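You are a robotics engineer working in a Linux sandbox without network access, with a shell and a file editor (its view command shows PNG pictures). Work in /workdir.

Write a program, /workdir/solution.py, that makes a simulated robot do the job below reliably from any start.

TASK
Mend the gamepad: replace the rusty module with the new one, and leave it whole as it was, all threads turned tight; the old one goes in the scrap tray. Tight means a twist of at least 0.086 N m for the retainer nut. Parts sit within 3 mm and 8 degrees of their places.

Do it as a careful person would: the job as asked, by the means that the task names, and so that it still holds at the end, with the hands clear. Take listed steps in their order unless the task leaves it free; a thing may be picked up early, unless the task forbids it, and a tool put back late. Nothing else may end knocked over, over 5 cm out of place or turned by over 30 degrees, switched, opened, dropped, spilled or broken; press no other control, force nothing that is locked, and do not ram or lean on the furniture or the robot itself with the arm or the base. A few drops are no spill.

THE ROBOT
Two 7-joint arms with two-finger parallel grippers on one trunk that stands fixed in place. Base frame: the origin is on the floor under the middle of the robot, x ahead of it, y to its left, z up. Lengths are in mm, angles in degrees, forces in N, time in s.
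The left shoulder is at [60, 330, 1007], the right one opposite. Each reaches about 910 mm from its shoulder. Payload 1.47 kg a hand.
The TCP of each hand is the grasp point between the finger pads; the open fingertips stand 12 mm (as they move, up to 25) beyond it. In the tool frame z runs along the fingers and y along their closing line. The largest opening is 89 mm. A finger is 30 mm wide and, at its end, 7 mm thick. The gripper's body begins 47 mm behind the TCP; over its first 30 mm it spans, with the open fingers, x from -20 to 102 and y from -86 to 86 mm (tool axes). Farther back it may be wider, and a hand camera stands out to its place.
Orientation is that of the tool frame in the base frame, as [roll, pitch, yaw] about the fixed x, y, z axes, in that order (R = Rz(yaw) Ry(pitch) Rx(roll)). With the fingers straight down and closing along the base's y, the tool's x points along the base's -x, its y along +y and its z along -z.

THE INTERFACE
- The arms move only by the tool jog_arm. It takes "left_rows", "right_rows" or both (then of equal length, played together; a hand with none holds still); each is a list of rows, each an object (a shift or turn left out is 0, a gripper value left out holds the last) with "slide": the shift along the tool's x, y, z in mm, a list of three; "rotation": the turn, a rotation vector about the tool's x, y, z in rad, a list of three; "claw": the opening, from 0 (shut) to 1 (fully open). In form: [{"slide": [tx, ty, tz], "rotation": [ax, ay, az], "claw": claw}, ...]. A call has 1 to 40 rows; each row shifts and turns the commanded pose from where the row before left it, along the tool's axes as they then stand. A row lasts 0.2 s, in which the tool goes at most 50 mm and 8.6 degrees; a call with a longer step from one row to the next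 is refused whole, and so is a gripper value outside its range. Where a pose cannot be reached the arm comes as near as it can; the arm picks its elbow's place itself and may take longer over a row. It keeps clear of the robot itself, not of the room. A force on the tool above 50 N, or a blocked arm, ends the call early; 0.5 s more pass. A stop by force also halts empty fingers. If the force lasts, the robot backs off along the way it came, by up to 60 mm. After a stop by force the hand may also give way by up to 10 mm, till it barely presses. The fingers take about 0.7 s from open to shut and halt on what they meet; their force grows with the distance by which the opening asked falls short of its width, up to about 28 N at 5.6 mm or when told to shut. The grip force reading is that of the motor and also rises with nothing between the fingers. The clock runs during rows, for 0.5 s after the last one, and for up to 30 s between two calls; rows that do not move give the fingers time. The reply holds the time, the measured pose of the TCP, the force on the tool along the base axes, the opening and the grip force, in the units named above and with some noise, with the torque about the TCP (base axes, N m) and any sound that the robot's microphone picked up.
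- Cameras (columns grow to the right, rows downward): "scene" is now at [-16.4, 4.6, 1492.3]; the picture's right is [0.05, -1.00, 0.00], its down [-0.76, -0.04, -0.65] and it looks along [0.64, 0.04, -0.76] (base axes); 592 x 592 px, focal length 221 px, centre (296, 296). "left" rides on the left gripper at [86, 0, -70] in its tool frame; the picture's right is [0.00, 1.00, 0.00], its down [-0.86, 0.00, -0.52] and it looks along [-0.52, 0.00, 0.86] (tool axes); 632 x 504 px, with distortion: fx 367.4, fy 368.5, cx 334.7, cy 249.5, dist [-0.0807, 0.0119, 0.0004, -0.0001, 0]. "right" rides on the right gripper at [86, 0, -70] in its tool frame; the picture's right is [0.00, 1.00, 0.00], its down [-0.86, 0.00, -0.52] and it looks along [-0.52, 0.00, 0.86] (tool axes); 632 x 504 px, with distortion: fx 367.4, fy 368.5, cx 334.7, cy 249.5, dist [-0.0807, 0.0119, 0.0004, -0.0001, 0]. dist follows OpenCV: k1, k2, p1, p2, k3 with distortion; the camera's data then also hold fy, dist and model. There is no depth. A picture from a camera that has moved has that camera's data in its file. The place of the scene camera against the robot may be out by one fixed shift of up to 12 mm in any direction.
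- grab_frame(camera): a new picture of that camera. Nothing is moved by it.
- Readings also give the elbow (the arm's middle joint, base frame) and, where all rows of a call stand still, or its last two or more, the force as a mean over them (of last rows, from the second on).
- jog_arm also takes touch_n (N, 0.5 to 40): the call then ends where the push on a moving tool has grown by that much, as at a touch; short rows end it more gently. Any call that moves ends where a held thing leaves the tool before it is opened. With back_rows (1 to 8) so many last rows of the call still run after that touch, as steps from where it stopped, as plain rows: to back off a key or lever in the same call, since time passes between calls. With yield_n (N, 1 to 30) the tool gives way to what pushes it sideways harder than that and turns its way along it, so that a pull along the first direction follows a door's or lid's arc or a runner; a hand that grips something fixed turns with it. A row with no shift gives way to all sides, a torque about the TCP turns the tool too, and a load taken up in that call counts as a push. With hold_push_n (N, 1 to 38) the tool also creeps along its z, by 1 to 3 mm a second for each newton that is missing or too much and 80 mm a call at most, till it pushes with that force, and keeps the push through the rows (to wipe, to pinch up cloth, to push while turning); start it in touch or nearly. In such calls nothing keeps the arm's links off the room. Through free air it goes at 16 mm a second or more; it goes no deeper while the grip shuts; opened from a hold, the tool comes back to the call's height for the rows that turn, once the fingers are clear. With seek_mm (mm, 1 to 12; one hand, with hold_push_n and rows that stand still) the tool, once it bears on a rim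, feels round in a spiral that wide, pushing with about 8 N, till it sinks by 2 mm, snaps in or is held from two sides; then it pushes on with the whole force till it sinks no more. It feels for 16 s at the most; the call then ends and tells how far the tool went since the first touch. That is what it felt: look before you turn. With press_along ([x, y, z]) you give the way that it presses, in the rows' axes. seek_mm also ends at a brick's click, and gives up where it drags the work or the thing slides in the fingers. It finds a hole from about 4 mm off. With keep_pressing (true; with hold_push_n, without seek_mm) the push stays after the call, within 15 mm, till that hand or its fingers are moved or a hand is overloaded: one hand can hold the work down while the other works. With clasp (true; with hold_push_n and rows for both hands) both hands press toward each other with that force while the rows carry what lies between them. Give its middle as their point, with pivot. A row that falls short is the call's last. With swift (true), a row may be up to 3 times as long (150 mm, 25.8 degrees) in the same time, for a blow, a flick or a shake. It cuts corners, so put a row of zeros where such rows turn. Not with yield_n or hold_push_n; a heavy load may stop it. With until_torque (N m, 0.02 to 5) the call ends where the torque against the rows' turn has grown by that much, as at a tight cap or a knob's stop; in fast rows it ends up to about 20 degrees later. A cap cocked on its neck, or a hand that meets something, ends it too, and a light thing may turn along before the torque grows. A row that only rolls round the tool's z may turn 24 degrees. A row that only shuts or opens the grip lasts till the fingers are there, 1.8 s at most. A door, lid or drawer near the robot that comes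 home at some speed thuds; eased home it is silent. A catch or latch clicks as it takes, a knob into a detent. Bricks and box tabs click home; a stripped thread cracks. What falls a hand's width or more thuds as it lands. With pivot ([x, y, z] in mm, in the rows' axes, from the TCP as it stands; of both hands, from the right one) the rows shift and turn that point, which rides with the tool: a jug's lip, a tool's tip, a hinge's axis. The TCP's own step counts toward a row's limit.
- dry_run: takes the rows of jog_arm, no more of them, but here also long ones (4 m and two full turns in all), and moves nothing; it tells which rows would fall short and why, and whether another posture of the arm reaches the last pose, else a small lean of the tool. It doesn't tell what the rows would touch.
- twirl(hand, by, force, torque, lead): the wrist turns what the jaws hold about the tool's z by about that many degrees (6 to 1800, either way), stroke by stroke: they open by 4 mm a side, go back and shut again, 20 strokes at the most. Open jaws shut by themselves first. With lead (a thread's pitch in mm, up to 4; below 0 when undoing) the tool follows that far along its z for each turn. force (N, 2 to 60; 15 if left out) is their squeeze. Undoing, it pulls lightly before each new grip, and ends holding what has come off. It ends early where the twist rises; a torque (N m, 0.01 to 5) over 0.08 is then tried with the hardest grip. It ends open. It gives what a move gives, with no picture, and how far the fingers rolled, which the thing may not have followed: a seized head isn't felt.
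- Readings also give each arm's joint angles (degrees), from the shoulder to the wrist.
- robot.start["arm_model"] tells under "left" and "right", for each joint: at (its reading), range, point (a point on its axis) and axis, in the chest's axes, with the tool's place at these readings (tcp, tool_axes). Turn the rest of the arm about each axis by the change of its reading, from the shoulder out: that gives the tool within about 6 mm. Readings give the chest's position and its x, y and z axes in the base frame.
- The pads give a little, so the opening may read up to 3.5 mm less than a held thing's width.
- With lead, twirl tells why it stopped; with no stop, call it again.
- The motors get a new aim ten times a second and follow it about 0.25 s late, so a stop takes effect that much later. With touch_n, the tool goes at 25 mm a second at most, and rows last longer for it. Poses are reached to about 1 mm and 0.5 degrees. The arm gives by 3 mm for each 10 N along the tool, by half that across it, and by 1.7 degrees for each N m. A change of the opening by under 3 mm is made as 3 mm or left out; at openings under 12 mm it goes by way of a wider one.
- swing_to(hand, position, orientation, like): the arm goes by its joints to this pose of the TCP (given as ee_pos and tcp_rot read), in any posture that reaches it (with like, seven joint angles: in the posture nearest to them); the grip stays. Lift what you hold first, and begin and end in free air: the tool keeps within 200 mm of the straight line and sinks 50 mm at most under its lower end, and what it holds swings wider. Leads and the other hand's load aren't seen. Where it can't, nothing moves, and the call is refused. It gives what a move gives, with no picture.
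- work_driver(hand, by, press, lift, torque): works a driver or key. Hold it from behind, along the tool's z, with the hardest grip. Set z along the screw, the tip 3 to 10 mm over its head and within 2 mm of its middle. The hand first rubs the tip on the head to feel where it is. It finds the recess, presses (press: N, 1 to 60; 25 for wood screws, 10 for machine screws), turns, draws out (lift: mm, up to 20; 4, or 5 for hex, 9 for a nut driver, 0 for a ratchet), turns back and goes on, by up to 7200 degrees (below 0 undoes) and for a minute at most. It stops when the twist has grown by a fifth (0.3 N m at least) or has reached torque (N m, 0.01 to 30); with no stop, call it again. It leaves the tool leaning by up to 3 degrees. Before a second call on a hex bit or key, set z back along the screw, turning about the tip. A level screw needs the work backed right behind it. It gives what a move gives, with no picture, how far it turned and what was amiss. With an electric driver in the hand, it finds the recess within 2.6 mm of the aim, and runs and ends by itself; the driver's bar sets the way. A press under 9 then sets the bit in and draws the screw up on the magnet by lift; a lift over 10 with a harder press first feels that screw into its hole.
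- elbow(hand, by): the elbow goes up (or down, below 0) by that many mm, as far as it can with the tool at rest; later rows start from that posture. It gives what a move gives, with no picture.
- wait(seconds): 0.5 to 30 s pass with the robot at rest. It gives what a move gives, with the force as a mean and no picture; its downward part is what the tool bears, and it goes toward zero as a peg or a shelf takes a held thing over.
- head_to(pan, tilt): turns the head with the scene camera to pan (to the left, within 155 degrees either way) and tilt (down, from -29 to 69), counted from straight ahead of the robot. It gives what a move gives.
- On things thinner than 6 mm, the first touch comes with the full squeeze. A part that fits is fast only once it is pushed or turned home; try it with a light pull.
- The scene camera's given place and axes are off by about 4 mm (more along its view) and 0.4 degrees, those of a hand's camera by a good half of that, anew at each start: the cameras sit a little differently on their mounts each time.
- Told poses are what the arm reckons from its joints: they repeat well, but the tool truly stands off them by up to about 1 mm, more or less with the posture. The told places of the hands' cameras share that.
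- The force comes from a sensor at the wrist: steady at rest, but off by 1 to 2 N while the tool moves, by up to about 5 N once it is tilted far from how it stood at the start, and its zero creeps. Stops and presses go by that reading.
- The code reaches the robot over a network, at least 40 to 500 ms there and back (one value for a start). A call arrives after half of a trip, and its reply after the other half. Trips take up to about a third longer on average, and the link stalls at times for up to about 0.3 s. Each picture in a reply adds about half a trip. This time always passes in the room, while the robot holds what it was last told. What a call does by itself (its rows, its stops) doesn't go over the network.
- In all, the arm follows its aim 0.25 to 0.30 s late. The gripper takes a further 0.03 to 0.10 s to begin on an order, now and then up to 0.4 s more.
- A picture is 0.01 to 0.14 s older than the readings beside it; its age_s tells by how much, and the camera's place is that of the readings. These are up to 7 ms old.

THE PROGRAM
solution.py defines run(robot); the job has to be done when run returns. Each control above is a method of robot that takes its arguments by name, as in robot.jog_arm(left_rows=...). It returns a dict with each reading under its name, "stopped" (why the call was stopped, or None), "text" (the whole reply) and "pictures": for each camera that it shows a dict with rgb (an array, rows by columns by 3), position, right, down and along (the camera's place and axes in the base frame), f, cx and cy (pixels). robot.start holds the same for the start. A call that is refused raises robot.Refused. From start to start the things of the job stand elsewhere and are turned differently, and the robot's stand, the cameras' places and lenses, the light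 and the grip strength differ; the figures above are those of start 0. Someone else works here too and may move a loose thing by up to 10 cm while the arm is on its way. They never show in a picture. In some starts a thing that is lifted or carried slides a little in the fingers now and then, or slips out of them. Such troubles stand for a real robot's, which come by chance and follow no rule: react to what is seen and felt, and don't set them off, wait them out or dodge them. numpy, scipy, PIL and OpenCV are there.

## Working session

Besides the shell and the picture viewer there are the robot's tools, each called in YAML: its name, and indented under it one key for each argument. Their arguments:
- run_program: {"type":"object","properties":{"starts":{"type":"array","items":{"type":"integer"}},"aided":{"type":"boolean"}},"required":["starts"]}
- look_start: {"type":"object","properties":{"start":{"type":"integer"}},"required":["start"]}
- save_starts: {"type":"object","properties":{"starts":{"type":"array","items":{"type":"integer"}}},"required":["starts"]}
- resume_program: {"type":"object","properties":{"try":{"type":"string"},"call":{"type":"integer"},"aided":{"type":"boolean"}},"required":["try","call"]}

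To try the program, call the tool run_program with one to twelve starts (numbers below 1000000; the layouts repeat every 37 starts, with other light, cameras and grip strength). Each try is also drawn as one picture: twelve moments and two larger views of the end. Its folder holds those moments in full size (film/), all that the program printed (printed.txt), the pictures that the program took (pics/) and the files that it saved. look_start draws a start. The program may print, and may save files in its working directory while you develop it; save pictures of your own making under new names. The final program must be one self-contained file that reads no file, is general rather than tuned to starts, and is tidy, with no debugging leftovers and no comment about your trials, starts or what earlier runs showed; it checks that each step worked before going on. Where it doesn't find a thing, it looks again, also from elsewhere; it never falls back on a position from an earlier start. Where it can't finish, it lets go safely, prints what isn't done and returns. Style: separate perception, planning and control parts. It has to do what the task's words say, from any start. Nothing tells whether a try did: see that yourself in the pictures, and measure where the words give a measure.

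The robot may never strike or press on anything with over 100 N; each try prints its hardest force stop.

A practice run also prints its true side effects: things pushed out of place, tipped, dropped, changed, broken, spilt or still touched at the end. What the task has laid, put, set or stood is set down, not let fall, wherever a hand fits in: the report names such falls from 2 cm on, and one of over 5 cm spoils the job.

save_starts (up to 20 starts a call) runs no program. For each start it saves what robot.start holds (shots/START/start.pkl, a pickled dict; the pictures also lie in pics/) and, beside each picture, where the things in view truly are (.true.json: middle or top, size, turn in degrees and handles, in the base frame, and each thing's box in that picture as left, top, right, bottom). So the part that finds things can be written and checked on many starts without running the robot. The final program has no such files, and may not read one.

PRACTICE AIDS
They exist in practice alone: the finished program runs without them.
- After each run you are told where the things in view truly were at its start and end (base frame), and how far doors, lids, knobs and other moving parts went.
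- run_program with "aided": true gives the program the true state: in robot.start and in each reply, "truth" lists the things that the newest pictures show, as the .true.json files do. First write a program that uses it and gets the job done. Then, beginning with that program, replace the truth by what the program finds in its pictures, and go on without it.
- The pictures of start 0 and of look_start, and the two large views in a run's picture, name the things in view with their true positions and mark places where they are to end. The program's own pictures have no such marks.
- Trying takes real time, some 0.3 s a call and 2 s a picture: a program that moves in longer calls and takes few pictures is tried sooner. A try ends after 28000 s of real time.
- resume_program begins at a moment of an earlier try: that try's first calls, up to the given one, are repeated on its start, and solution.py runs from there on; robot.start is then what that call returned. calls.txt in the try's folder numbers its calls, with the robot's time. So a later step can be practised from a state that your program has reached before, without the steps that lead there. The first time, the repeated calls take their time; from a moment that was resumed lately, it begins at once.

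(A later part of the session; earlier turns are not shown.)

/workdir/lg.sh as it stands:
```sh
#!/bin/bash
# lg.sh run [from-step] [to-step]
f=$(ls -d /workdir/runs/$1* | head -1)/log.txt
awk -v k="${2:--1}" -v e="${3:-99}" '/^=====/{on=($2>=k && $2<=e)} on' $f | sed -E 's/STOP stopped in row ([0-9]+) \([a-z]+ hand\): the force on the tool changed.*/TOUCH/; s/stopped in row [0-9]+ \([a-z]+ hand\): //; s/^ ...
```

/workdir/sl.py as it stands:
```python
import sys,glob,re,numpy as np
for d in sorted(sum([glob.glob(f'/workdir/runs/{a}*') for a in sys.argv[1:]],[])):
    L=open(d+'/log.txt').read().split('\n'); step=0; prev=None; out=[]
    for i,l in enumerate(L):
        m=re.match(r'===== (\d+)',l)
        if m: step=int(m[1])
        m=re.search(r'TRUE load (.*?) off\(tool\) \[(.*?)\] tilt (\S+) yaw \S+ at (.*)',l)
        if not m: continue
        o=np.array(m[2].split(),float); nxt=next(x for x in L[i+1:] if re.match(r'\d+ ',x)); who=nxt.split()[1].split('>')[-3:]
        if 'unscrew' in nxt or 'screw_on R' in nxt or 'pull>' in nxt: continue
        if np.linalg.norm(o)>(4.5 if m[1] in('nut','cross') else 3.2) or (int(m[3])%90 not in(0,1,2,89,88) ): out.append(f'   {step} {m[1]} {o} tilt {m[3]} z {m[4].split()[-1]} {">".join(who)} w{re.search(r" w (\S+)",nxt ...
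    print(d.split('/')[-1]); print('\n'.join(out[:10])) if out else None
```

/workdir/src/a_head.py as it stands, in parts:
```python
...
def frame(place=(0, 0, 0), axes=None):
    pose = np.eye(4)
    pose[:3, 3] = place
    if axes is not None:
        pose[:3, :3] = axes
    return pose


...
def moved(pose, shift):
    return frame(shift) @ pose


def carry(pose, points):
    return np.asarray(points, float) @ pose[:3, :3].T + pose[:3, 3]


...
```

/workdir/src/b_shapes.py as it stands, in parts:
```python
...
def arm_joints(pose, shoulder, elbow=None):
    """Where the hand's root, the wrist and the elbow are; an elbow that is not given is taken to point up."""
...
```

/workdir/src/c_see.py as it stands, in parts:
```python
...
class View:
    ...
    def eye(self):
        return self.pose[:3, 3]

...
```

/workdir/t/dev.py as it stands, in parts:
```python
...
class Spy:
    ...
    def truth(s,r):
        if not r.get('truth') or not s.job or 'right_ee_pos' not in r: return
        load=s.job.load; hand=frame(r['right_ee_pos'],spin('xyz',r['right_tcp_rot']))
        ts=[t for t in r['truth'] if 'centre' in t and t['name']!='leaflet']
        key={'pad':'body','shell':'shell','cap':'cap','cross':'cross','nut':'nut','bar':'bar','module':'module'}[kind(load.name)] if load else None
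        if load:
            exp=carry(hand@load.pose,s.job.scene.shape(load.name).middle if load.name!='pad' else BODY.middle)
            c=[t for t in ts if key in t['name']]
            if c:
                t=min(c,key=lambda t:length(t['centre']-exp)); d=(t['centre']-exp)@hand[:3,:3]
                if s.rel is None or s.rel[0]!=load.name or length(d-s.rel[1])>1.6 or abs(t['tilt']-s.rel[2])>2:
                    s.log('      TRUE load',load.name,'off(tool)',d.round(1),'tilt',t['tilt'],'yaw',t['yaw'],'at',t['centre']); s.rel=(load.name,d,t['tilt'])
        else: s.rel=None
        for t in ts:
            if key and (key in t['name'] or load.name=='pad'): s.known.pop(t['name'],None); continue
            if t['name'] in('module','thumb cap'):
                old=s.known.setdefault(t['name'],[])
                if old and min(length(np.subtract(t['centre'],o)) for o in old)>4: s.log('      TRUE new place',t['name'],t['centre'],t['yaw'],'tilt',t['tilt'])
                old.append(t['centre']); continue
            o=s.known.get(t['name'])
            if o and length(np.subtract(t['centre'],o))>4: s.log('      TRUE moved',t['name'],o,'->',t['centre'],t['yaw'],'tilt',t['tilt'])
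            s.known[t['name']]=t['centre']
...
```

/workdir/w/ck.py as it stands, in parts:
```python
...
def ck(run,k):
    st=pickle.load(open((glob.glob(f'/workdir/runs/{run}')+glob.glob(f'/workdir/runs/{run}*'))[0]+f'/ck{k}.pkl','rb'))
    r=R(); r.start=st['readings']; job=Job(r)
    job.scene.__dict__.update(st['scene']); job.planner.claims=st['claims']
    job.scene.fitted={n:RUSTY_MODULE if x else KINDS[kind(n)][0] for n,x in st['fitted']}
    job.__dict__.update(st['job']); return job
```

```bash
cd /workdir && python3 sl.py 043; grep -c 'carry' runs/043_start16/log.txt; grep -E 'TRUE|MISHAP|down' runs/043_start16/log.txt | head -70 | cut -c1-150; ls runs | tail -8; cat t/x3.py
```

```text
043_start16
   9 bar [-3.6 -1.2 -2.1] tilt 0 z 821.0] persist>deep>lift_off w17.5
   9 bar [-2.7 -1.4 -1.1] tilt 0 z 820.0] persist>deep>lift_off w18.0
   9 bar [-3.2 -0.8 -1.8] tilt 0 z 821.0] persist>deep>lift_off w17.5
   9 bar [-3.3 -1.  -1.4] tilt 0 z 820.0] persist>deep>lift_off w17.5
   9 bar [-2.5 -0.9 -1.8] tilt 0 z 821.0] persist>deep>lift_off w18.0
30
      TRUE new place thumb cap [741.0, -275.0, 748.0] 12.0 tilt 0
      TRUE moved knurled nut [420.0, 445.0, 747.0] -> [490.0, 445.0, 747.0] -180.0 tilt 0
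      TRUE moved flanged bearing [433.0, 370.0, 748.0] -> [495.0, 370.0, 748.0] 180.0 tilt 0
      TRUE moved pulley sheave [395.0, 285.0, 749.0] -> [490.0, 285.0, 749.0] 180.0 tilt 0
      TRUE new place module [617.0, -194.0, 774.0] -66.0 tilt 0
      TRUE moved knurled nut [490.0, 445.0, 747.0] -> [420.0, 445.0, 747.0] -180.0 tilt 0
      TRUE moved flanged bearing [495.0, 370.0, 748.0] -> [433.0, 370.0, 748.0] 180.0 tilt 0
      TRUE moved knurled nut [420.0, 445.0, 747.0] -> [490.0, 445.0, 747.0] -180.0 tilt 0
      TRUE moved knurled nut [490.0, 445.0, 747.0] -> [420.0, 445.0, 747.0] -180.0 tilt 0
      TRUE moved knurled nut [420.0, 445.0, 747.0] -> [490.0, 445.0, 747.0] -180.0 tilt 0
      TRUE load bar off(tool) [-0.4 -0.4 -1.4] tilt 0 yaw -66.0 at [604.0, -167.0, 820.0]
      TRUE moved knurled nut [490.0, 445.0, 747.0] -> [420.0, 445.0, 747.0] -180.0 tilt 0
      TRUE moved knurled nut [420.0, 445.0, 747.0] -> [490.0, 445.0, 747.0] -180.0 tilt 0
      TRUE load bar off(tool) [-1. -1.  0.] tilt 0 yaw -65.0 at [541.0, -195.0, 793.0]
      TRUE moved knurled nut [490.0, 445.0, 747.0] -> [420.0, 445.0, 747.0] -180.0 tilt 0
      TRUE moved knurled nut [420.0, 445.0, 747.0] -> [490.0, 445.0, 747.0] -180.0 tilt 0
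      TRUE moved knurled nut [490.0, 445.0, 747.0] -> [420.0, 445.0, 747.0] -180.0 tilt 0
      TRUE moved knurled nut [420.0, 445.0, 747.0] -> [490.0, 445.0, 747.0] -180.0 tilt 0
      TRUE moved knurled nut [490.0, 445.0, 747.0] -> [420.0, 445.0, 747.0] -180.0 tilt 0
      TRUE moved knurled nut [420.0, 445.0, 747.0] -> [490.0, 445.0, 747.0] -180.0 tilt 0
      TRUE moved knurled nut [490.0, 445.0, 747.0] -> [420.0, 445.0, 747.0] -180.0 tilt 0
      TRUE moved knurled nut [420.0, 445.0, 747.0] -> [490.0, 445.0, 747.0] -180.0 tilt 0
  down 1.3000000000000682
      TRUE moved knurled nut [490.0, 445.0, 747.0] -> [420.0, 445.0, 747.0] -180.0 tilt 0
      TRUE moved knurled nut [420.0, 445.0, 747.0] -> [490.0, 445.0, 747.0] -180.0 tilt 0
      TRUE moved knurled nut [490.0, 445.0, 747.0] -> [420.0, 445.0, 747.0] -180.0 tilt 0
      TRUE moved knurled nut [420.0, 445.0, 747.0] -> [490.0, 445.0, 747.0] -180.0 tilt 0
      TRUE moved knurled nut [490.0, 445.0, 747.0] -> [420.0, 445.0, 747.0] -180.0 tilt 0
      TRUE moved knurled nut [420.0, 445.0, 747.0] -> [490.0, 445.0, 747.0] -180.0 tilt 0
      TRUE moved knurled nut [490.0, 445.0, 747.0] -> [420.0, 445.0, 747.0] -180.0 tilt 0
      TRUE moved knurled nut [420.0, 445.0, 747.0] -> [490.0, 445.0, 747.0] -180.0 tilt 0
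      TRUE load bar off(tool) [-1.3 -0.9 -1.3] tilt 0 yaw -65.0 at [605.0, -166.0, 820.0]
      TRUE moved knurled nut [490.0, 445.0, 747.0] -> [420.0, 445.0, 747.0] -180.0 tilt 0
      TRUE moved knurled nut [420.0, 445.0, 747.0] -> [490.0, 445.0, 747.0] -180.0 tilt 0
      TRUE moved knurled nut [490.0, 445.0, 747.0] -> [420.0, 445.0, 747.0] -180.0 tilt 0
      TRUE moved knurled nut [420.0, 445.0, 747.0] -> [490.0, 445.0, 747.0] -180.0 tilt 0
      TRUE moved knurled nut [490.0, 445.0, 747.0] -> [420.0, 445.0, 747.0] -180.0 tilt 0
      TRUE moved knurled nut [420.0, 445.0, 747.0] -> [490.0, 445.0, 747.0] -180.0 tilt 0
      TRUE moved knurled nut [490.0, 445.0, 747.0] -> [420.0, 445.0, 747.0] -180.0 tilt 0
      TRUE moved knurled nut [420.0, 445.0, 747.0] -> [490.0, 445.0, 747.0] -180.0 tilt 0
      TRUE moved knurled nut [490.0, 445.0, 747.0] -> [420.0, 445.0, 747.0] -180.0 tilt 0
      TRUE moved knurled nut [420.0, 445.0, 747.0] -> [490.0, 445.0, 747.0] -180.0 tilt 0
  down 0.0
      TRUE moved knurled nut [490.0, 445.0, 747.0] -> [420.0, 445.0, 747.0] -180.0 tilt 0
      TRUE moved knurled nut [420.0, 445.0, 747.0] -> [490.0, 445.0, 747.0] -180.0 tilt 0
      TRUE moved knurled nut [490.0, 445.0, 747.0] -> [420.0, 445.0, 747.0] -180.0 tilt 0
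      TRUE moved knurled nut [420.0, 445.0, 747.0] -> [490.0, 445.0, 747.0] -180.0 tilt 0
      TRUE moved knurled nut [490.0, 445.0, 747.0] -> [420.0, 445.0, 747.0] -180.0 tilt 0
      TRUE moved knurled nut [420.0, 445.0, 747.0] -> [490.0, 445.0, 747.0] -180.0 tilt 0
      TRUE moved knurled nut [490.0, 445.0, 747.0] -> [420.0, 445.0, 747.0] -180.0 tilt 0
      TRUE moved knurled nut [420.0, 445.0, 747.0] -> [490.0, 445.0, 747.0] -180.0 tilt 0
      TRUE moved knurled nut [490.0, 445.0, 747.0] -> [420.0, 445.0, 747.0] -180.0 tilt 0
      TRUE moved knurled nut [420.0, 445.0, 747.0] -> [490.0, 445.0, 747.0] -180.0 tilt 0
      TRUE load bar off(tool) [-1.1 -0.8 -1.6] tilt 0 yaw -65.0 at [605.0, -165.0, 820.0]
      TRUE moved knurled nut [490.0, 445.0, 747.0] -> [420.0, 445.0, 747.0] -180.0 tilt 0
      TRUE moved knurled nut [420.0, 445.0, 747.0] -> [490.0, 445.0, 747.0] -180.0 tilt 0
      TRUE moved knurled nut [490.0, 445.0, 747.0] -> [420.0, 445.0, 747.0] -180.0 tilt 0
      TRUE moved knurled nut [420.0, 445.0, 747.0] -> [490.0, 445.0, 747.0] -180.0 tilt 0
      TRUE moved knurled nut [490.0, 445.0, 747.0] -> [420.0, 445.0, 747.0] -180.0 tilt 0
      TRUE moved knurled nut [420.0, 445.0, 747.0] -> [490.0, 445.0, 747.0] -180.0 tilt 0
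      TRUE moved knurled nut [490.0, 445.0, 747.0] -> [420.0, 445.0, 747.0] -180.0 tilt 0
      TRUE moved knurled nut [420.0, 445.0, 747.0] -> [490.0, 445.0, 747.0] -180.0 tilt 0
      TRUE moved knurled nut [490.0, 445.0, 747.0] -> [420.0, 445.0, 747.0] -180.0 tilt 0
      TRUE moved knurled nut [420.0, 445.0, 747.0] -> [490.0, 445.0, 747.0] -180.0 tilt 0
  down 0.10000000000002274
      TRUE moved knurled nut [490.0, 445.0, 747.0] -> [420.0, 445.0, 747.0] -180.0 tilt 0
      TRUE moved knurled nut [420.0, 445.0, 747.0] -> [490.0, 445.0, 747.0] -180.0 tilt 0
      TRUE moved knurled nut [490.0, 445.0, 747.0] -> [420.0, 445.0, 747.0] -180.0 tilt 0
      TRUE moved knurled nut [420.0, 445.0, 747.0] -> [490.0, 445.0, 747.0] -180.0 tilt 0
      TRUE moved knurled nut [490.0, 445.0, 747.0] -> [420.0, 445.0, 747.0] -180.0 tilt 0
040_start21
040_start26
040_start6
040_start8
040_start9
041_start13
042_start16
043_start16
_steps=Job.steps
def shuttle(self,name,n):
    spots=[self.scene.pose(name).copy()]
    for i in range(n):
        LOG('--- carry',name,i)
        def one():
            self.pick(name,lambda:standing_grips(name))
            self.worker.shift(25*UP)
            if len(spots)<2:
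                self.planner.claims['x']=np.vstack([carry(spots[0],self.scene.shape(name).points)+d*heading(a) for a in range(0,360,45) for d in (0,25,50)])
                spots.append(self.planner.parking(name,self.load.grip,standing_grips(name))); del self.planner.claims['x']
            self.set_down(spots[(i+1)%2])
        self.persist(one)
def steps(self):
    s=_steps(self)[:10]
    return s+[('sh '+n,partial(shuttle,self,n,k)) for n,k in SH]
Job.steps=steps
SH=[('bar',6),('left cap',6),('nut',6),('cross',6),('new module',6),('shell',6)]
```

```bash
cd /workdir && grep -E 'TRUE load|MISHAP|  down|--- carry' runs/043_start16/log.txt | cut -c1-110 | awk '{printf "%s | ", $0; if ($1=="down") printf "\n"}' | sed 's/TRUE load bar off(tool)//g; s/  */ /g' | cut -c1-200; python3 sl.py 040 041 042 2>/dev/null | cut -c1-140 | head -60
```

```text
--- carry 0 | [-0.4 -0.4 -1.4] tilt 0 yaw -66.0 at [604.0, -167.0, 820.0] | [-1. -1. 0.] tilt 0 yaw -65.0 at [541.0, -195.0, 793.0] | down 1.3000000000000682 | 
--- carry 1 | [-1.3 -0.9 -1.3] tilt 0 yaw -65.0 at [605.0, -166.0, 820.0] | down 0.0 | 
--- carry 2 | [-1.1 -0.8 -1.6] tilt 0 yaw -65.0 at [605.0, -165.0, 820.0] | down 0.10000000000002274 | 
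--- carry 3 | [-0.7 -0.9 -1.4] tilt 0 yaw -65.0 at [605.0, -166.0, 820.0] | down -0.10000000000002274 | 
--- carry 4 | [-0.3 -0.4 -1.7] tilt 0 yaw -65.0 at [605.0, -167.0, 820.0] | down -0.10000000000002274 | 
--- carry 5 | [ 0.1 -0.5 -1.1] tilt 0 yaw -65.0 at [605.0, -167.0, 820.0] | down 0.10000000000002274 | 
--- carry 6 | [-0.4 -1. -0.4] tilt 0 yaw -65.0 at [605.0, -167.0, 819.0] | down 0.8999999999999773 | 
--- carry 7 | [-0.4 -1.1 -1.8] tilt 0 yaw -65.0 at [605.0, -167.0, 820.0] | down 0.0 | 
--- carry 8 | [-0. -1.2 -1.8] tilt 0 yaw -65.0 at [605.0, -167.0, 820.0] | down 0.10000000000002274 | 
--- carry 9 | [-0.5 -0.6 -1.8] tilt 0 yaw -65.0 at [605.0, -167.0, 820.0] | down 0.0 | 
--- carry 10 | [-0.2 -0.3 -1.9] tilt 0 yaw -65.0 at [605.0, -167.0, 820.0] | down -0.1999999999999318 | 
--- carry 11 | [-1.2 -0.6 -1.3] tilt 0 yaw -65.0 at [605.0, -167.0, 820.0] | down 0.10000000000002274 | 
--- carry 12 | [ 0.4 -1. -2. ] tilt 0 yaw -65.0 at [606.0, -167.0, 820.0] | down 0.09999999999990905 | 
--- carry 13 | [ 0.7 -0.3 -1.4] tilt 0 yaw -65.0 at [604.0, -167.0, 820.0] | down 0.0 | 
--- carry 14 | [-0.7 -0.7 -1.4] tilt 0 yaw -65.0 at [605.0, -167.0, 820.0] | down -0.10000000000002274 | 
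--- carry 15 | [ 0.1 -1. -1.7] tilt 0 yaw -65.0 at [606.0, -167.0, 820.0] | down 11.400000000000091 | 
--- carry 16 | [-3.6 -1.2 -2.1] tilt 0 yaw -66.0 at [604.0, -164.0, 821.0] | down -0.20000000000004547 | 
--- carry 17 | [-2. -0.5 -1.7] tilt 1 yaw -65.0 at [604.0, -165.0, 820.0] | down 0.20000000000004547 | 
--- carry 18 | [-2.7 -1.4 -1.1] tilt 0 yaw -65.0 at [605.0, -164.0, 820.0] | down 0.10000000000002274 | 
--- carry 19 | [-2.2 -1. -1.3] tilt 0 yaw -65.0 at [604.0, -165.0, 820.0] | down 0.3000000000000682 | 
--- carry 20 | [-2.2 -0.6 -1.1] tilt 0 yaw -65.0 at [604.0, -165.0, 820.0] | down 0.3000000000000682 | 
--- carry 21 | [-3.2 -0.8 -1.8] tilt 0 yaw -65.0 at [604.0, -164.0, 821.0] | down 0.10000000000002274 | 
--- carry 22 | [-2.2 -1.1 -1.6] tilt 0 yaw -65.0 at [604.0, -165.0, 821.0] | down -0.2999999999999545 | 
--- carry 23 | [-2.1 -1. -1.3] tilt 0 yaw -65.0 at [605.0, -165.0, 820.0] | down 25.200000000000045 | 
--- carry 24 | [-2.7 -0.7 -1.3] tilt 0 yaw -65.0 at [604.0, -165.0, 820.0] | down 0.10000000000002274 | 
--- carry 25 | [-3.3 -1. -1.4] tilt 0 yaw -65.0 at [604.0, -164.0, 820.0] | down 24.800000000000068 | 
--- carry 26 | [-2.5 -0.9 -1.8] tilt 0 yaw -66.0 at [604.0, -164.0, 821.0] | down 11.600000000000023 | 
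--- carry 27 | [-1.1 -1. -2.2] tilt 0 yaw -66.0 at [605.0, -167.0, 820.0] | down -0.10000000000002274 | 
--- carry 28 | [-1.9 -0.8 -1.5] tilt 0 yaw -65.0 at [605.0, -165.0, 820.0] | down -0.10000000000002274 | 
--- carry 29 | [-1.3 -0.6 -1.2] tilt 0 yaw -66.0 at [604.0, -166.0, 820.0] | down 0.10000000000002274 | 
040_start10
   17 right cap [ 1.4  0.4 -4.3] tilt 0 z 796.0] push_on>offer>feel_in w18.5
040_start11
   9 bar [-3.  13.  28.8] tilt 0 z 742.0] set_down>travel>go w0.0
040_start12
   3 new module [-0.6 -3.1 -2.5] tilt 90 z 762.0] stand_module>pick>shift w20.1
   18 left cap [-1.  -1.7 -3.1] tilt 0 z 796.0] push_on>offer>feel_in w18.4
040_start13
040_start16
   4 left cap [ 1.1 -0.5 -2.1] tilt 3 z 778.0] set_down>travel>go w18.7
   7 shell [-0.5 -0.3  4.3] tilt 1 z 781.0] set_down>travel>go w58.1
   9 bar [-2.9 -6.4 28.2] tilt 180 z 742.0] set_down>travel>go w0.0
   17 right cap [-0.1 -1.2 -5.4] tilt 0 z 796.0] push_on>offer>feel_in w18.5
040_start17
040_start18
   9 bar [-0.1  0.1 36.5] tilt 0 z 770.0] persist>lift_bar>lift_off w0.0
040_start21
   7 shell [-1.5 -1.1  3.8] tilt 1 z 783.0] set_down>travel>go w58.0
   11 old module [-0.3 -0.4 -0.9] tilt 16 z 837.0] scrap_module>travel>go w20.0
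   15 shell [ 1.  -0.7  0.2] tilt 3 z 818.0] reach_for>travel>go w58.0
   15 shell [ 0.  -1.   0.6] tilt 3 z 807.0] reach_for>travel>go w58.0
   15 shell [ 0.1 -1.3  0.3] tilt 3 z 807.0] reach_for>travel>go w58.0
   15 shell [ 0.4 -0.3  0.8] tilt 3 z 807.0] reach_for>travel>go w58.0
040_start26
040_start6
040_start8
   18 left cap [ 0.1 -0.4 -1.5] tilt 3 z 802.0] push_on>offer>lower w18.9
   18 left cap [ 1.3 -0.9 -5.4] tilt 0 z 796.0] push_on>offer>feel_in w18.4
040_start9
   18 left cap [-0.3 -0.2 -0.8] tilt 3 z 802.0] push_on>offer>lower w18.8
   18 left cap [-1.5 -0.1 -3.7] tilt 1 z 796.0] push_on>offer>feel_in w18.5
041_start13
   10 bar [ 31.4 -35.5  59.1] tilt 0 z 742.0] set_down>travel>go w0.0
042_start16
   10 bar [-0.2  9.2 28.6] tilt 0 z 742.0] set_down>travel>go w0.0
   10 bar [ 1.2  0.5 35.3] tilt 0 z 742.0] persist>one>shift w0.0
   11 left cap [ 0.2 -0.7 -3.2] tilt 0 z 749.0] one>set_down>lower w16.8
   11 left cap [ 0.7 -0.8 -5.1] tilt 0 z 749.0] one>set_down>lower w16.8
   11 left cap [ 1.3 -0.4 -5.2] tilt 0 z 748.0] one>set_down>lower w16.8
   13 cross [ 0.2 -0.8 -4.7] tilt 0 z 777.0] set_down>travel>go w22.1
   14 new module [ 31.5 -38.8  59.9] tilt 0 z 774.0] set_down>travel>go w0.0
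```

```bash
cd /workdir && sed -i "s/if 'centre' in t and t\['name'\]!='leaflet'\]/if 'centre' in t and any(w in t['name'] for w in ('gamepad','module','shell','cross','thumb','retainer','tray'))]/" t/dev.py && W=210 ./lg.sh 040_start26 4 8 | grep -v 'TRUE moved' | cut -c1-230 | head -90; cat w/ck.py
```

```text
===== 4 take off the left cap call 42
43 travel>go R [520.6 -460.3 981.3] F [0.1 -0.1 0.1] Mz -0.01 w 72.1  q [60 5 -78 113 6 66 -40] el 1298
44 travel>go L [506.7 -7.6 819.5] F [-0.2 -0.1 0.0] Mz 0.0 w 0.0  q [38 26 15 125 -105 57 56] el 1247
45 travel>go R [535.3 26.6 867.8] F [-0.2 0.2 0.2] Mz -0.01 w 30.0  q [70 37 -42 93 27 61 -40] el 1219
    see pad [532.4  -4.3 739.1] -79.1 share 0.86 [ 0.3 -0.2  0. ]
47 bear_down>go L [508.0 -8.2 809.4] F [-0.4 0.1 0.1] Mz -0.02 w 0.0  
48 bear_down>lower L [507.3 -8.3 802.2] F [-0.2 0.0 0.8] Mz 0.02 w 0.0 TOUCH
49 press><genexpr>>strain>shift L [507.2 -8.3 801.8] F [-2.5 1.8 5.9] Mz 0.0 w 0.0  
50 press><genexpr>>strain>shift L [507.0 -8.1 801.6] F [-2.8 1.9 11.3] Mz 0.01 w 0.0  
51 press><genexpr>>strain>shift L [506.9 -8.1 801.1] F [-5.0 3.8 16.8] Mz 0.01 w 0.0  
52 press><genexpr>>strain>shift L [507.0 -8.3 800.6] F [-3.1 1.3 20.3] Mz 0.23 w 0.0  
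53 bear_down>press L [506.8 -8.2 799.4] F [-5.0 4.4 42.5] Mz 0.02 w 0.0  q [40 31 14 124 -109 62 62] el 1233
54 travel>go R [535.4 26.4 866.5] F [0.2 0.0 0.2] Mz -0.02 w 30.0  q [70 37 -42 93 27 61 -41] el 1219
    see pad [532.5  -4.2 739.1] -79.1 share 0.84 [0.1 0.2 0. ]
56 take>lower R [535.4 27.0 816.9] F [0.4 0.3 0.0] Mz -0.02 w 30.0  
57 take>grip R [535.6 27.4 816.5] F [-3.4 -0.8 0.0] Mz -0.01 w 18.9  
      TRUE load left cap off(tool) [-0.1 -0.3 -1.3] tilt 0 yaw -79.0 at [535.0 27.0 795.0]
58 strain>shift R [535.5 27.4 816.5] F [3.5 2.8 -11.9] Mz 0.0 w 18.9  
59 strain>shift R [537.1 27.6 826.7] F [0.0 0.2 -0.4] Mz -0.02 w 18.9  heard: pop pop 
60 pull_off>lift_off R [535.0 27.3 866.7] F [-0.3 0.1 -0.2] Mz -0.01 w 18.9  heard: snap 
61 travel>go R [628.9 -10.9 800.7] F [0.4 0.1 -0.1] Mz -0.02 w 18.4  q [55 54 -40 76 36 63 -30] el 1146
62 set_down>lower R [628.4 -11.7 770.2] F [-0.7 -0.1 1.3] Mz -0.02 w 18.4 TOUCH
      TRUE new place thumb cap [547.0 -31.0 795.0] -79.0 tilt 0
63 let_load_go>grip R [628.1 -11.8 769.9] F [0.3 0.4 -0.1] Mz -0.01 w 30.5  
64 set_down>go R [627.5 -11.7 820.3] F [0.0 0.1 0.0] Mz -0.01 w 30.5  
===== 5 take off the right cap call 64
65 travel>go R [547.2 -32.6 866.3] F [0.0 0.3 -0.1] Mz 0.0 w 30.5  q [79 42 -61 98 41 65 47] el 1207
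    see pad [532.3  -4.3 739.1] -79.0 share 0.84 [-0.1 -0.2  0. ]
67 take>lower R [546.7 -32.3 816.8] F [0.0 -0.3 -0.1] Mz -0.02 w 30.5  
68 take>grip R [547.2 -32.2 817.3] F [0.3 0.2 -0.4] Mz 0.01 w 18.9  
      TRUE load right cap off(tool) [-0.  -0.2 -1.3] tilt 0 yaw -79.0 at [547.0 -32.0 795.0]
69 strain>shift R [547.2 -32.2 817.3] F [4.2 1.9 -10.3] Mz 0.0 w 18.9  
70 strain>shift R [548.6 -32.4 827.0] F [-0.1 0.3 -0.5] Mz -0.02 w 18.9  heard: pop 
      TRUE load right cap off(tool) [-1.6 -0.6 -1.2] tilt 0 yaw -79.0 at [546.0 -31.0 845.0]
71 pull_off>lift_off R [547.1 -32.6 867.4] F [0.1 0.1 0.2] Mz -0.01 w 18.9  
72 travel>go R [602.7 52.9 800.5] F [0.1 0.2 -0.2] Mz -0.03 w 18.9 STOP the force on the tool passed its limit a the left forearm leant on something up to 7 N stops so far: 1 the hardest at 54 N q [61 58 -43 71
MISHAP the right hand did not get to its goal: the force on the tool passed its limit at 54 N (the readings are from after the stop) (forearm on the other arm); the commanded pose is now the measured one
      TRUE new place module [547.0 -32.0 774.0] -79.0 tilt 0
74 recover>shift R [603.5 52.7 850.3] F [0.2 0.0 0.2] Mz -0.02 w 18.9  stops so far: 1 the hardest at 54 N 
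75 let_up>shift L [511.6 -11.7 818.6] F [-0.3 -0.1 -0.1] Mz 0.01 w 0.0  stops so far: 1 the hardest at 54 N 
76 travel>go R [520.2 -459.9 980.7] F [0.3 0.4 -0.5] Mz -0.02 w 18.9  stops so far: 1 the hardest at 54 N q [60 5 -78 113 5 66 -40] el 1298
      TRUE load right cap off(tool) [-0.1  0.3 -1.9] tilt 1 yaw -18.0 at [520.0 -460.0 959.0]
77 travel>go L [390.7 420.1 1110.0] F [0.0 -0.2 0.0] Mz 0.0 w 0.0  stops so far: 1 the hardest at 54 N q [38 -35 -37 117 -20 92 -79] el 1272
78 travel>go R [603.3 44.6 803.9] F [0.1 0.0 -0.6] Mz -0.01 w 18.9  stops so far: 1 the hardest at 54 N q [60 56 -41 73 37 65 -3] el 1140
79 set_down>lower R [604.6 44.5 770.8] F [0.1 0.3 0.2] Mz -0.01 w 18.9 TOUCH
      TRUE new place thumb cap [604.0 45.0 748.0] -18.0 tilt 0
80 let_load_go>grip R [604.6 44.5 770.8] F [0.0 0.6 0.1] Mz -0.01 w 30.5  stops so far: 1 the hardest at 54 N 
81 set_down>go R [604.9 44.3 821.3] F [-0.2 0.1 -0.2] Mz -0.02 w 30.5  stops so far: 1 the hardest at 54 N 
===== 6 take off the cross call 81
82 travel>go R [522.8 -459.8 981.7] F [-0.1 0.5 -0.4] Mz -0.02 w 30.5  stops so far: 1 the hardest at 54 N q [59 6 -77 112 7 66 -41] el 1297
83 travel>go L [507.1 -7.4 819.9] F [-0.2 -0.2 0.0] Mz 0.04 w 0.0  stops so far: 1 the hardest at 54 N q [36 26 17 125 -105 58 56] el 1247
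84 travel>go R [547.2 54.6 862.2] F [0.0 0.3 0.1] Mz -0.02 w 30.5  stops so far: 1 the hardest at 54 N q [67 42 -40 84 28 64 -34] el 1198
    see pad [532.9  -4.4 739.1] -79.0 share 0.67 [ 0.6 -0.   0. ]
86 bear_down>go L [508.0 -8.6 809.1] F [-0.4 0.1 -0.1] Mz -0.02 w 0.0  stops so far: 1 the hardest at 54 N 
87 bear_down>lower L [507.4 -8.6 802.1] F [0.1 0.0 1.7] Mz -0.01 w 0.0 TOUCH
88 press><genexpr>>strain>shift L [507.4 -8.5 801.0] F [-4.5 2.6 8.1] Mz 0.04 w 0.3  stops so far: 1 the hardest at 54 N 
89 press><genexpr>>strain>shift L [507.3 -8.5 800.5] F [-2.2 1.2 10.2] Mz 0.03 w 0.8  stops so far: 1 the hardest at 54 N 
90 press><genexpr>>strain>shift L [507.1 -8.9 800.0] F [-4.6 3.0 15.6] Mz 0.03 w 1.1  stops so far: 1 the hardest at 54 N 
91 press><genexpr>>strain>shift L [507.0 -8.9 799.5] F [-2.5 2.3 19.8] Mz -0.02 w 1.9  stops so far: 1 the hardest at 54 N 
92 bear_down>press L [506.4 -8.6 797.4] F [-4.5 5.6 42.2] Mz -0.14 w 4.3  stops so far: 1 the hardest at 54 N q [38 31 16 124 -109 63 62] el 1231
93 travel>go R [550.5 54.9 862.0] F [0.4 0.5 -0.4] Mz -0.01 w 30.5  stops so far: 1 the hardest at 54 N q [67 42 -40 84 28 64 -34] el 1196
    see pad [532.9  -4.3 739.1] -79.0 share 0.64 [-0.1  0.1  0. ]
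95 take>lower R [549.6 54.4 813.0] F [0.2 0.6 -0.2] Mz -0.01 w 30.5  stops so far: 1 the hardest at 54 N 
96 take>grip R [549.6 54.7 812.8] F [-0.8 0.5 0.1] Mz -0.02 w 21.9  stops so far: 1 the hardest at 54 N 
      TRUE load cross off(tool) [-0.7 -0.2 -1. ] tilt 0 yaw -79.0 at [549.0 55.0 797.0]
97 strain>shift R [549.4 55.1 818.5] F [0.4 0.5 -0.3] Mz -0.02 w 21.9  heard: pop stops so far: 1 the hardest at 54 N 
98 pull_off>lift_off R [549.5 54.7 863.6] F [0.0 0.2 -0.3] Mz -0.02 w 21.9  stops so far: 1 the hardest at 54 N 
99 travel>go R [691.5 -109.1 795.4] F [-0.1 0.2 -0.4] Mz -0.04 w 21.9  stops so far: 1 the hardest at 54 N q [40 57 -35 68 33 65 -52] el 1131
100 set_down>lower R [692.3 -107.6 766.3] F [0.6 0.1 0.9] Mz -0.02 w 21.9 TOUCH
101 let_load_go>grip R [691.7 -107.8 765.8] F [0.5 0.3 -0.5] Mz -0.02 w 32.1  stops so far: 1 the hardest at 54 N 
102 set_down>go R [692.2 -108.4 816.7] F [0.1 -0.1 -0.2] Mz -0.02 w 32.1  stops so far: 1 the hardest at 54 N 
===== 7 take off the shell call 102
103 let_up>shift L [507.6 -9.1 799.4] F [-1.0 -0.2 13.2] Mz 0.1 w 3.5  stops so far: 1 the hardest at 54 N 
104 let_up>shift L [510.3 -10.1 810.6] F [-0.4 -0.1 0.1] Mz 0.01 w 0.0  stops so far: 1 the hardest at 54 N 
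105 travel>go R [519.2 -460.0 979.0] F [0.4 0.1 -0.6] Mz -0.02 w 32.1  stops so far: 1 the hardest at 54 N q [50 3 -68 114 4 66 -39] el 1298
106 travel>go L [390.3 419.7 1109.5] F [-0.4 -0.4 0.1] Mz 0.0 w 0.0  stops so far: 1 the hardest at 54 N q [36 -34 -35 117 -19 91 -80] el 1273
107 travel>go R [519.7 -460.1 980.7] F [0.7 0.3 -0.4] Mz -0.02 w 32.1  stops so far: 1 the hardest at 54 N q [51 3 -68 113 3 66 -38] el 1299
108 travel>go L [523.6 31.7 829.1] F [-0.5 -0.2 0.2] Mz 0.03 w 0.0  stops so far: 1 the hardest at 54 N q [7 59 39 133 17 -89 -31] el 1122
109 travel>go R [552.4 -3.3 834.7] F [0.7 0.1 1.0] Mz 0.02 w 72.1  stops so far: 1 the hardest at 54 N q [52 32 -31 103 55 55 -110] el 1230
    see pad [532.6  -4.4 739.1] -79.0 share 0.77 [-0.3 -0.1  0. ]
111 bear_down>go L [525.9 33.1 822.2] F [-0.4 0.0 -0.2] Mz 0.02 w 0.0  the left forearm leant on something up to 26 N stops so far: 1 the hardest at 54 N 
116 bear_down>lower L [528.2 33.5 820.9] F [-0.4 -0.4 0.4] Mz 0.06 w 0.0 STOP the arm was blocked (forearm on somethin the left forearm leant on something up to 54 N hardest press of base trunk or arm so far: 5
MISHAP the left hand did not find the pad
118 recover>grip R [552.6 -3.5 834.9] F [0.6 0.2 0.8] Mz 0.01 w 82.1  hardest press of base trunk or arm so far: 54 N stops so far: 2 the hardest at 54 N 
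119 recover>shift R [552.1 -3.5 884.6] F [0.8 0.1 0.5] Mz 0.03 w 82.1  hardest press of base trunk or arm so far: 54 N stops so far: 2 the hardest at 54 N 
120 travel>go R [520.3 -460.0 980.7] F [0.1 0.4 -0.2] Mz -0.02 w 82.1  hardest press of base trunk or arm so far: 54 N stops so far: 2 the hardest at 54 N q [53 3 -70 113 3 66 -38] el 1298
121 travel>go L [389.4 420.3 1109.6] F [-0.2 -0.5 0.3] Mz 0.0 w 0.0  hardest press of base trunk or arm so far: 54 N stops so far: 2 the hardest at 54 N q [33 -33 -34 118 -18 91 -82] el 1276
122 travel>go R [520.3 -459.8 980.6] F [0.6 0.4 -0.3] Mz -0.02 w 82.1  hardest press of base trunk or arm so far: 54 N stops so far: 2 the hardest at 54 N q [52 3 -70 113 4 66 -39] el 1298
123 travel>go L [524.0 31.1 829.8] F [-0.1 -0.1 -0.1] Mz 0.01 w 0.0  hardest press of base trunk or arm so far: 54 N stops so far: 2 the hardest at 54 N q [8 58 39 134 17 -88 -30] el 1125
124 travel>go R [551.3 -3.1 834.3] F [1.0 -0.2 0.6] Mz 0.02 w 72.1  hardest press of base trunk or arm so far: 54 N stops so far: 2 the hardest at 54 N q [52 32 -30 103 54 55 -110] el 1231
import sys,glob,pickle,numpy as np
src='\n\n'.join(open(f).read() for f in sorted(glob.glob('/workdir/src/?_*.py')))
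import types
M=types.ModuleType('solution'); M.__dict__['LOG']=print; exec(compile(src,'src','exec'),M.__dict__)
globals().update({k:v for k,v in M.__dict__.items() if not k.startswith('__')})
class R: pass
def ck(run,k):
    st=pickle.load(open((glob.glob(f'/workdir/runs/{run}')+glob.glob(f'/workdir/runs/{run}*'))[0]+f'/ck{k}.pkl','rb'))
    r=R(); r.start=st['readings']; job=Job(r)
    job.scene.__dict__.update(st['scene']); job.planner.claims=st['claims']
    job.scene.fitted={n:RUSTY_MODULE if x else KINDS[kind(n)][0] for n,x in st['fitted']}
    job.__dict__.update(st['job']); return job
```

View /workdir/runs/040_start26/film.png

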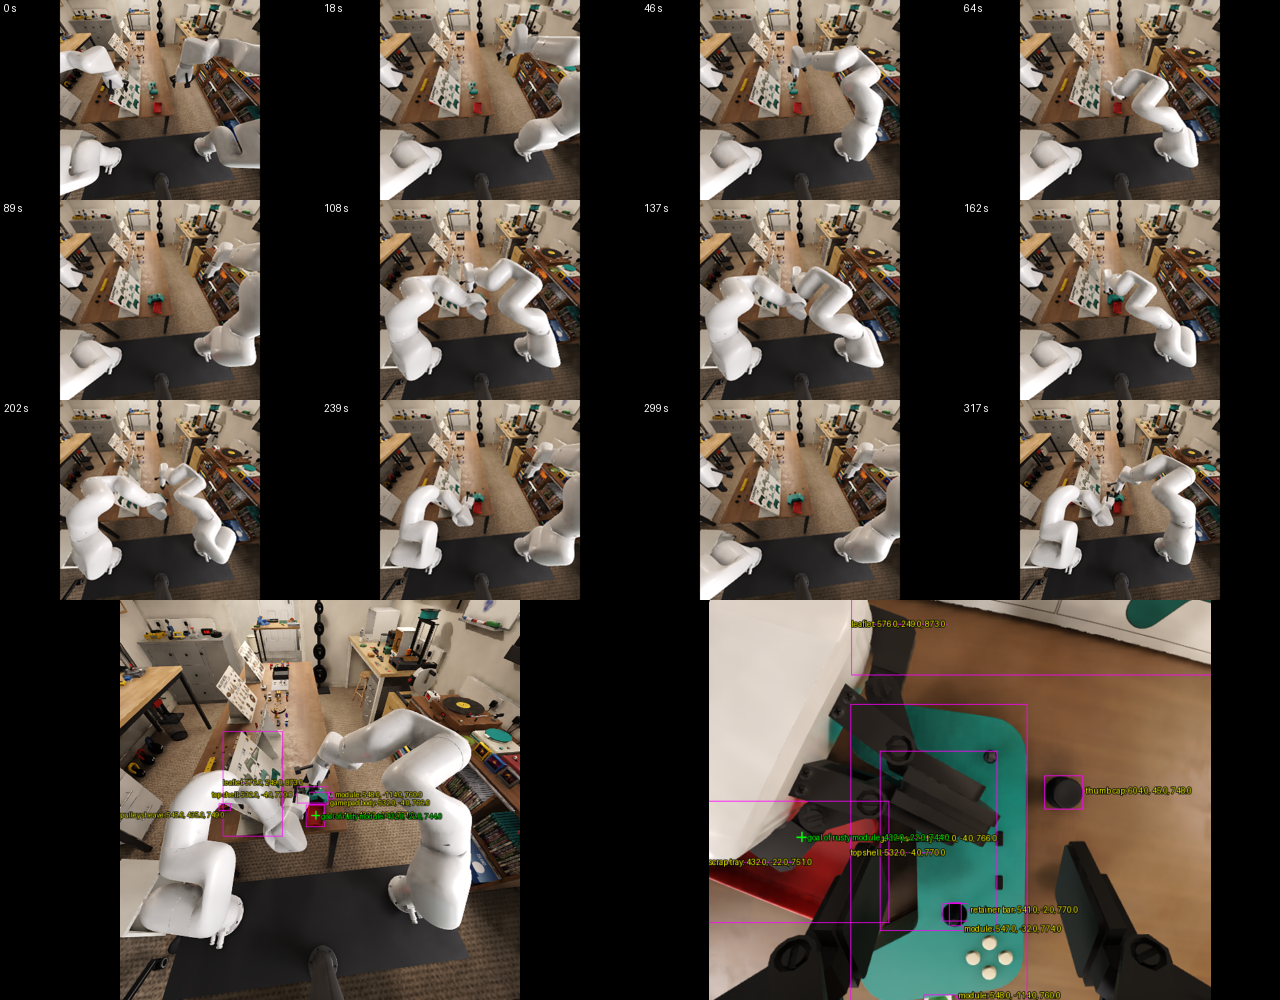

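```bash
cd /workdir && grep -E '^(72|108|111|112|113|114|115|116) ' runs/040_start26/log.txt | cut -c1-420; cat > w/fk.py <<'EOF'
from ck import *
def fk(model,q,chest):
    "joint points and tool pose"
    T=np.eye(4); pts=[]; axes=[]
    for at,p,a,v in zip(model['at'],model['point'],model['axis'],q):
        pts.append(carry(T,p)+chest); axes.append(T[:3,:3]@a)
        Rm=Rotation.from_rotvec(np.radians(v-at)*np.array(a)).as_matrix()
        T=T@frame(np.array(p)-Rm@p,Rm)
    tool=T@frame(model['tcp'],np.array(model['tool_axes']).T)
    return np.array(pts),np.array(axes),moved(tool,chest)
if __name__=='__main__':
    j=ck('040_start26',7); r=j.readings; m=r['arm_model']['left']; print({k:np.round(v,2).tolist() for k,v in m.items()})
    np.set_printoptions(precision=0,suppress=True)
    for side,q in (('left',[7,59,39,133,17,-89,-31]),('left',[40,31,14,124,-109,62,62]),('right',[61,58,-43,71,36,63,-3])):
        pts,ax,tool=fk(r['arm_model'][side],q,np.array(r['chest position']))
        print(side,q); print(pts); print('tool',tool[:3,3],np.round(tool[:3,2]*100)); print('model',*arm_joints(tool,j.planner.shoulders[side]))
EOF
cd w && python3 fk.py
```

```text
72 park>set_down>travel>go R t 142.4 [602.7, 52.9, 800.5] F [0.1, 0.2, -0.2] Mz -0.03 w 18.9 STOP stopped in row 8 (left hand): the force on the tool passed its limit a the left forearm leant on something, up to 7 N stops so far: 1, the hardest at 54 N q [61, 58, -43, 71, 40, 66, 17] el 1131
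108 pull_off>bring_holder>travel>go L t 220.3 [523.6, 31.7, 829.1] F [-0.5, -0.2, 0.2] Mz 0.03 w 0.0  stops so far: 1, the hardest at 54 N q [7, 59, 39, 133, 17, -89, -31] el 1122
111 take_off>pull_off>bear_down>go L t 225.3 [525.9, 33.1, 822.2] F [-0.4, 0.0, -0.2] Mz 0.02 w 0.0  the left forearm leant on something, up to 26 N stops so far: 1, the hardest at 54 N 
112 take_off>pull_off>bear_down>settle L t 226.4 [525.8, 32.0, 821.1] F [-0.5, -0.1, 0.0] Mz 0.02 w 0.0  the left forearm leant on something, up to 35 N hardest press of base, trunk or arm so far: 35 N stops so far: 1, the hardest at 54 N 
113 take_off>pull_off>bear_down>settle L t 227.5 [523.5, 29.2, 818.9] F [-0.4, -0.1, 0.1] Mz 0.02 w 0.0  the left forearm leant on something, up to 36 N hardest press of base, trunk or arm so far: 36 N stops so far: 1, the hardest at 54 N 
114 take_off>pull_off>bear_down>settle L t 228.6 [522.5, 29.9, 819.6] F [-0.5, -0.1, 0.0] Mz 0.02 w 0.0  the left forearm leant on something, up to 31 N hardest press of base, trunk or arm so far: 36 N stops so far: 1, the hardest at 54 N 
115 take_off>pull_off>bear_down>settle L t 229.7 [523.8, 29.3, 819.7] F [-0.6, 0.1, 0.2] Mz 0.0 w 0.0  the left forearm leant on something, up to 29 N hardest press of base, trunk or arm so far: 36 N stops so far: 1, the hardest at 54 N 
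116 take_off>pull_off>bear_down>lower L t 232.5 [528.2, 33.5, 820.9] F [-0.4, -0.4, 0.4] Mz 0.06 w 0.0 STOP stopped in row 7 (left hand): the arm was blocked (forearm on somethin the left forearm leant on something, up to 54 N hardest press of base, trunk or arm so far: 54 N stops so far: 2, the hardest at 54 N Traceback (most recent call last):
  File "/workdir/w/fk.py", line 12, in <module>
    j=ck('040_start26',7); r=j.readings; m=r['arm_model']['left']; print({k:np.round(v,2).tolist() for k,v in m.items()})
                                                                            ~~~~~~~~^^^^^
    return _wrapfunc(a, 'round', decimals=decimals, out=out)
    return _wrapit(obj, method, *args, **kwds)
    result = getattr(arr, method)(*args, **kwds)
numpy._core._exceptions._UFuncOutputCastingError: Cannot cast ufunc 'multiply' output from dtype('float64') to dtype('bool') with casting rule 'same_kind'
```

```bash
cd /workdir/w && sed -i 's/print({k:np.round(v,2).tolist() for k,v in m.items()})/print(m)/' fk.py && python3 fk.py
```

```text
{'at': [74.16, -30.59, -50.52, 124.89, -23.81, 76.86, -146.39], 'range': [[-175.0, 175.0], [-116.0, 118.0], [-175.0, 175.0], [-3.0, 181.0], [-175.0, 175.0], [-95.0, 178.0], [-175.0, 175.0]], 'point': [[60.0, 330.0, 0.0], [60.0, 330.0, 0.0], [19.3, 473.4, 252.2], [66.1, 456.9, 269.2], [374.6, 289.3, 260.5], [374.6, 289.3, 260.5], [438.0, 247.2, 163.6]], 'axis': [[0.0, 0.0, -1.0], [0.962, 0.2729, 0.0], [0.1389, -0.4896, -0.8608], [0.4304, 0.8127, -0.3928], [-0.811, 0.5392, 0.227], [0.5537, 0.8327, 0.0004], [-0.0005, -0.0001, 1.0]], 'slides': [False, False, False, False, False, False, False], 'tcp': [438.0, 247.3, 13.8], 'tool_axes': [[-1.0, 0.0002, -0.0005], [0.0002, 1.0, 0.0001], [0.0005, 0.0001, -1.0]]}
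left [7, 59, 39, 133, 17, -89, -31]
[[  59.  330. 1007.]
 [  59.  330. 1007.]
 [ 308.  299. 1158.]
 [ 325.  264. 1123.]
 [ 272.   78.  830.]
 [ 272.   78.  830.]
 [ 389.   80.  869.]]
tool [526.  34. 832.] [ 92. -31. -25.]
model [299. 110. 893.] [322. 122. 965.] [ 178.  236. 1264.]
left [40, 31, 14, 124, -109, 62, 62]
[[  59.  330. 1007.]
 [  59.  330. 1007.]
 [ 175.  233. 1258.]
 [ 200.  195. 1232.]
 [ 307.    2.  959.]
 [ 307.    2.  959.]
 [ 374.  -27.  860.]]
tool [510.  -9. 800.] [ 91.  12. -40.]
model [286. -39. 898.] [303.  12. 952.] [ 176.  177. 1235.]
right [61, 58, -43, 71, 36, 63, -3]
[[  59. -330. 1007.]
 [  59. -330. 1007.]
 [ 180. -113. 1162.]
 [ 221. -112. 1130.]
 [ 531.   27. 1042.]
 [ 531.   27. 1042.]
 [ 609.   46.  949.]]
tool [618.  41. 800.] [   6.   -4. -100.]
model [ 603.   50. 1046.] [ 542.    5. 1044.] [ 270. -184. 1159.]
```

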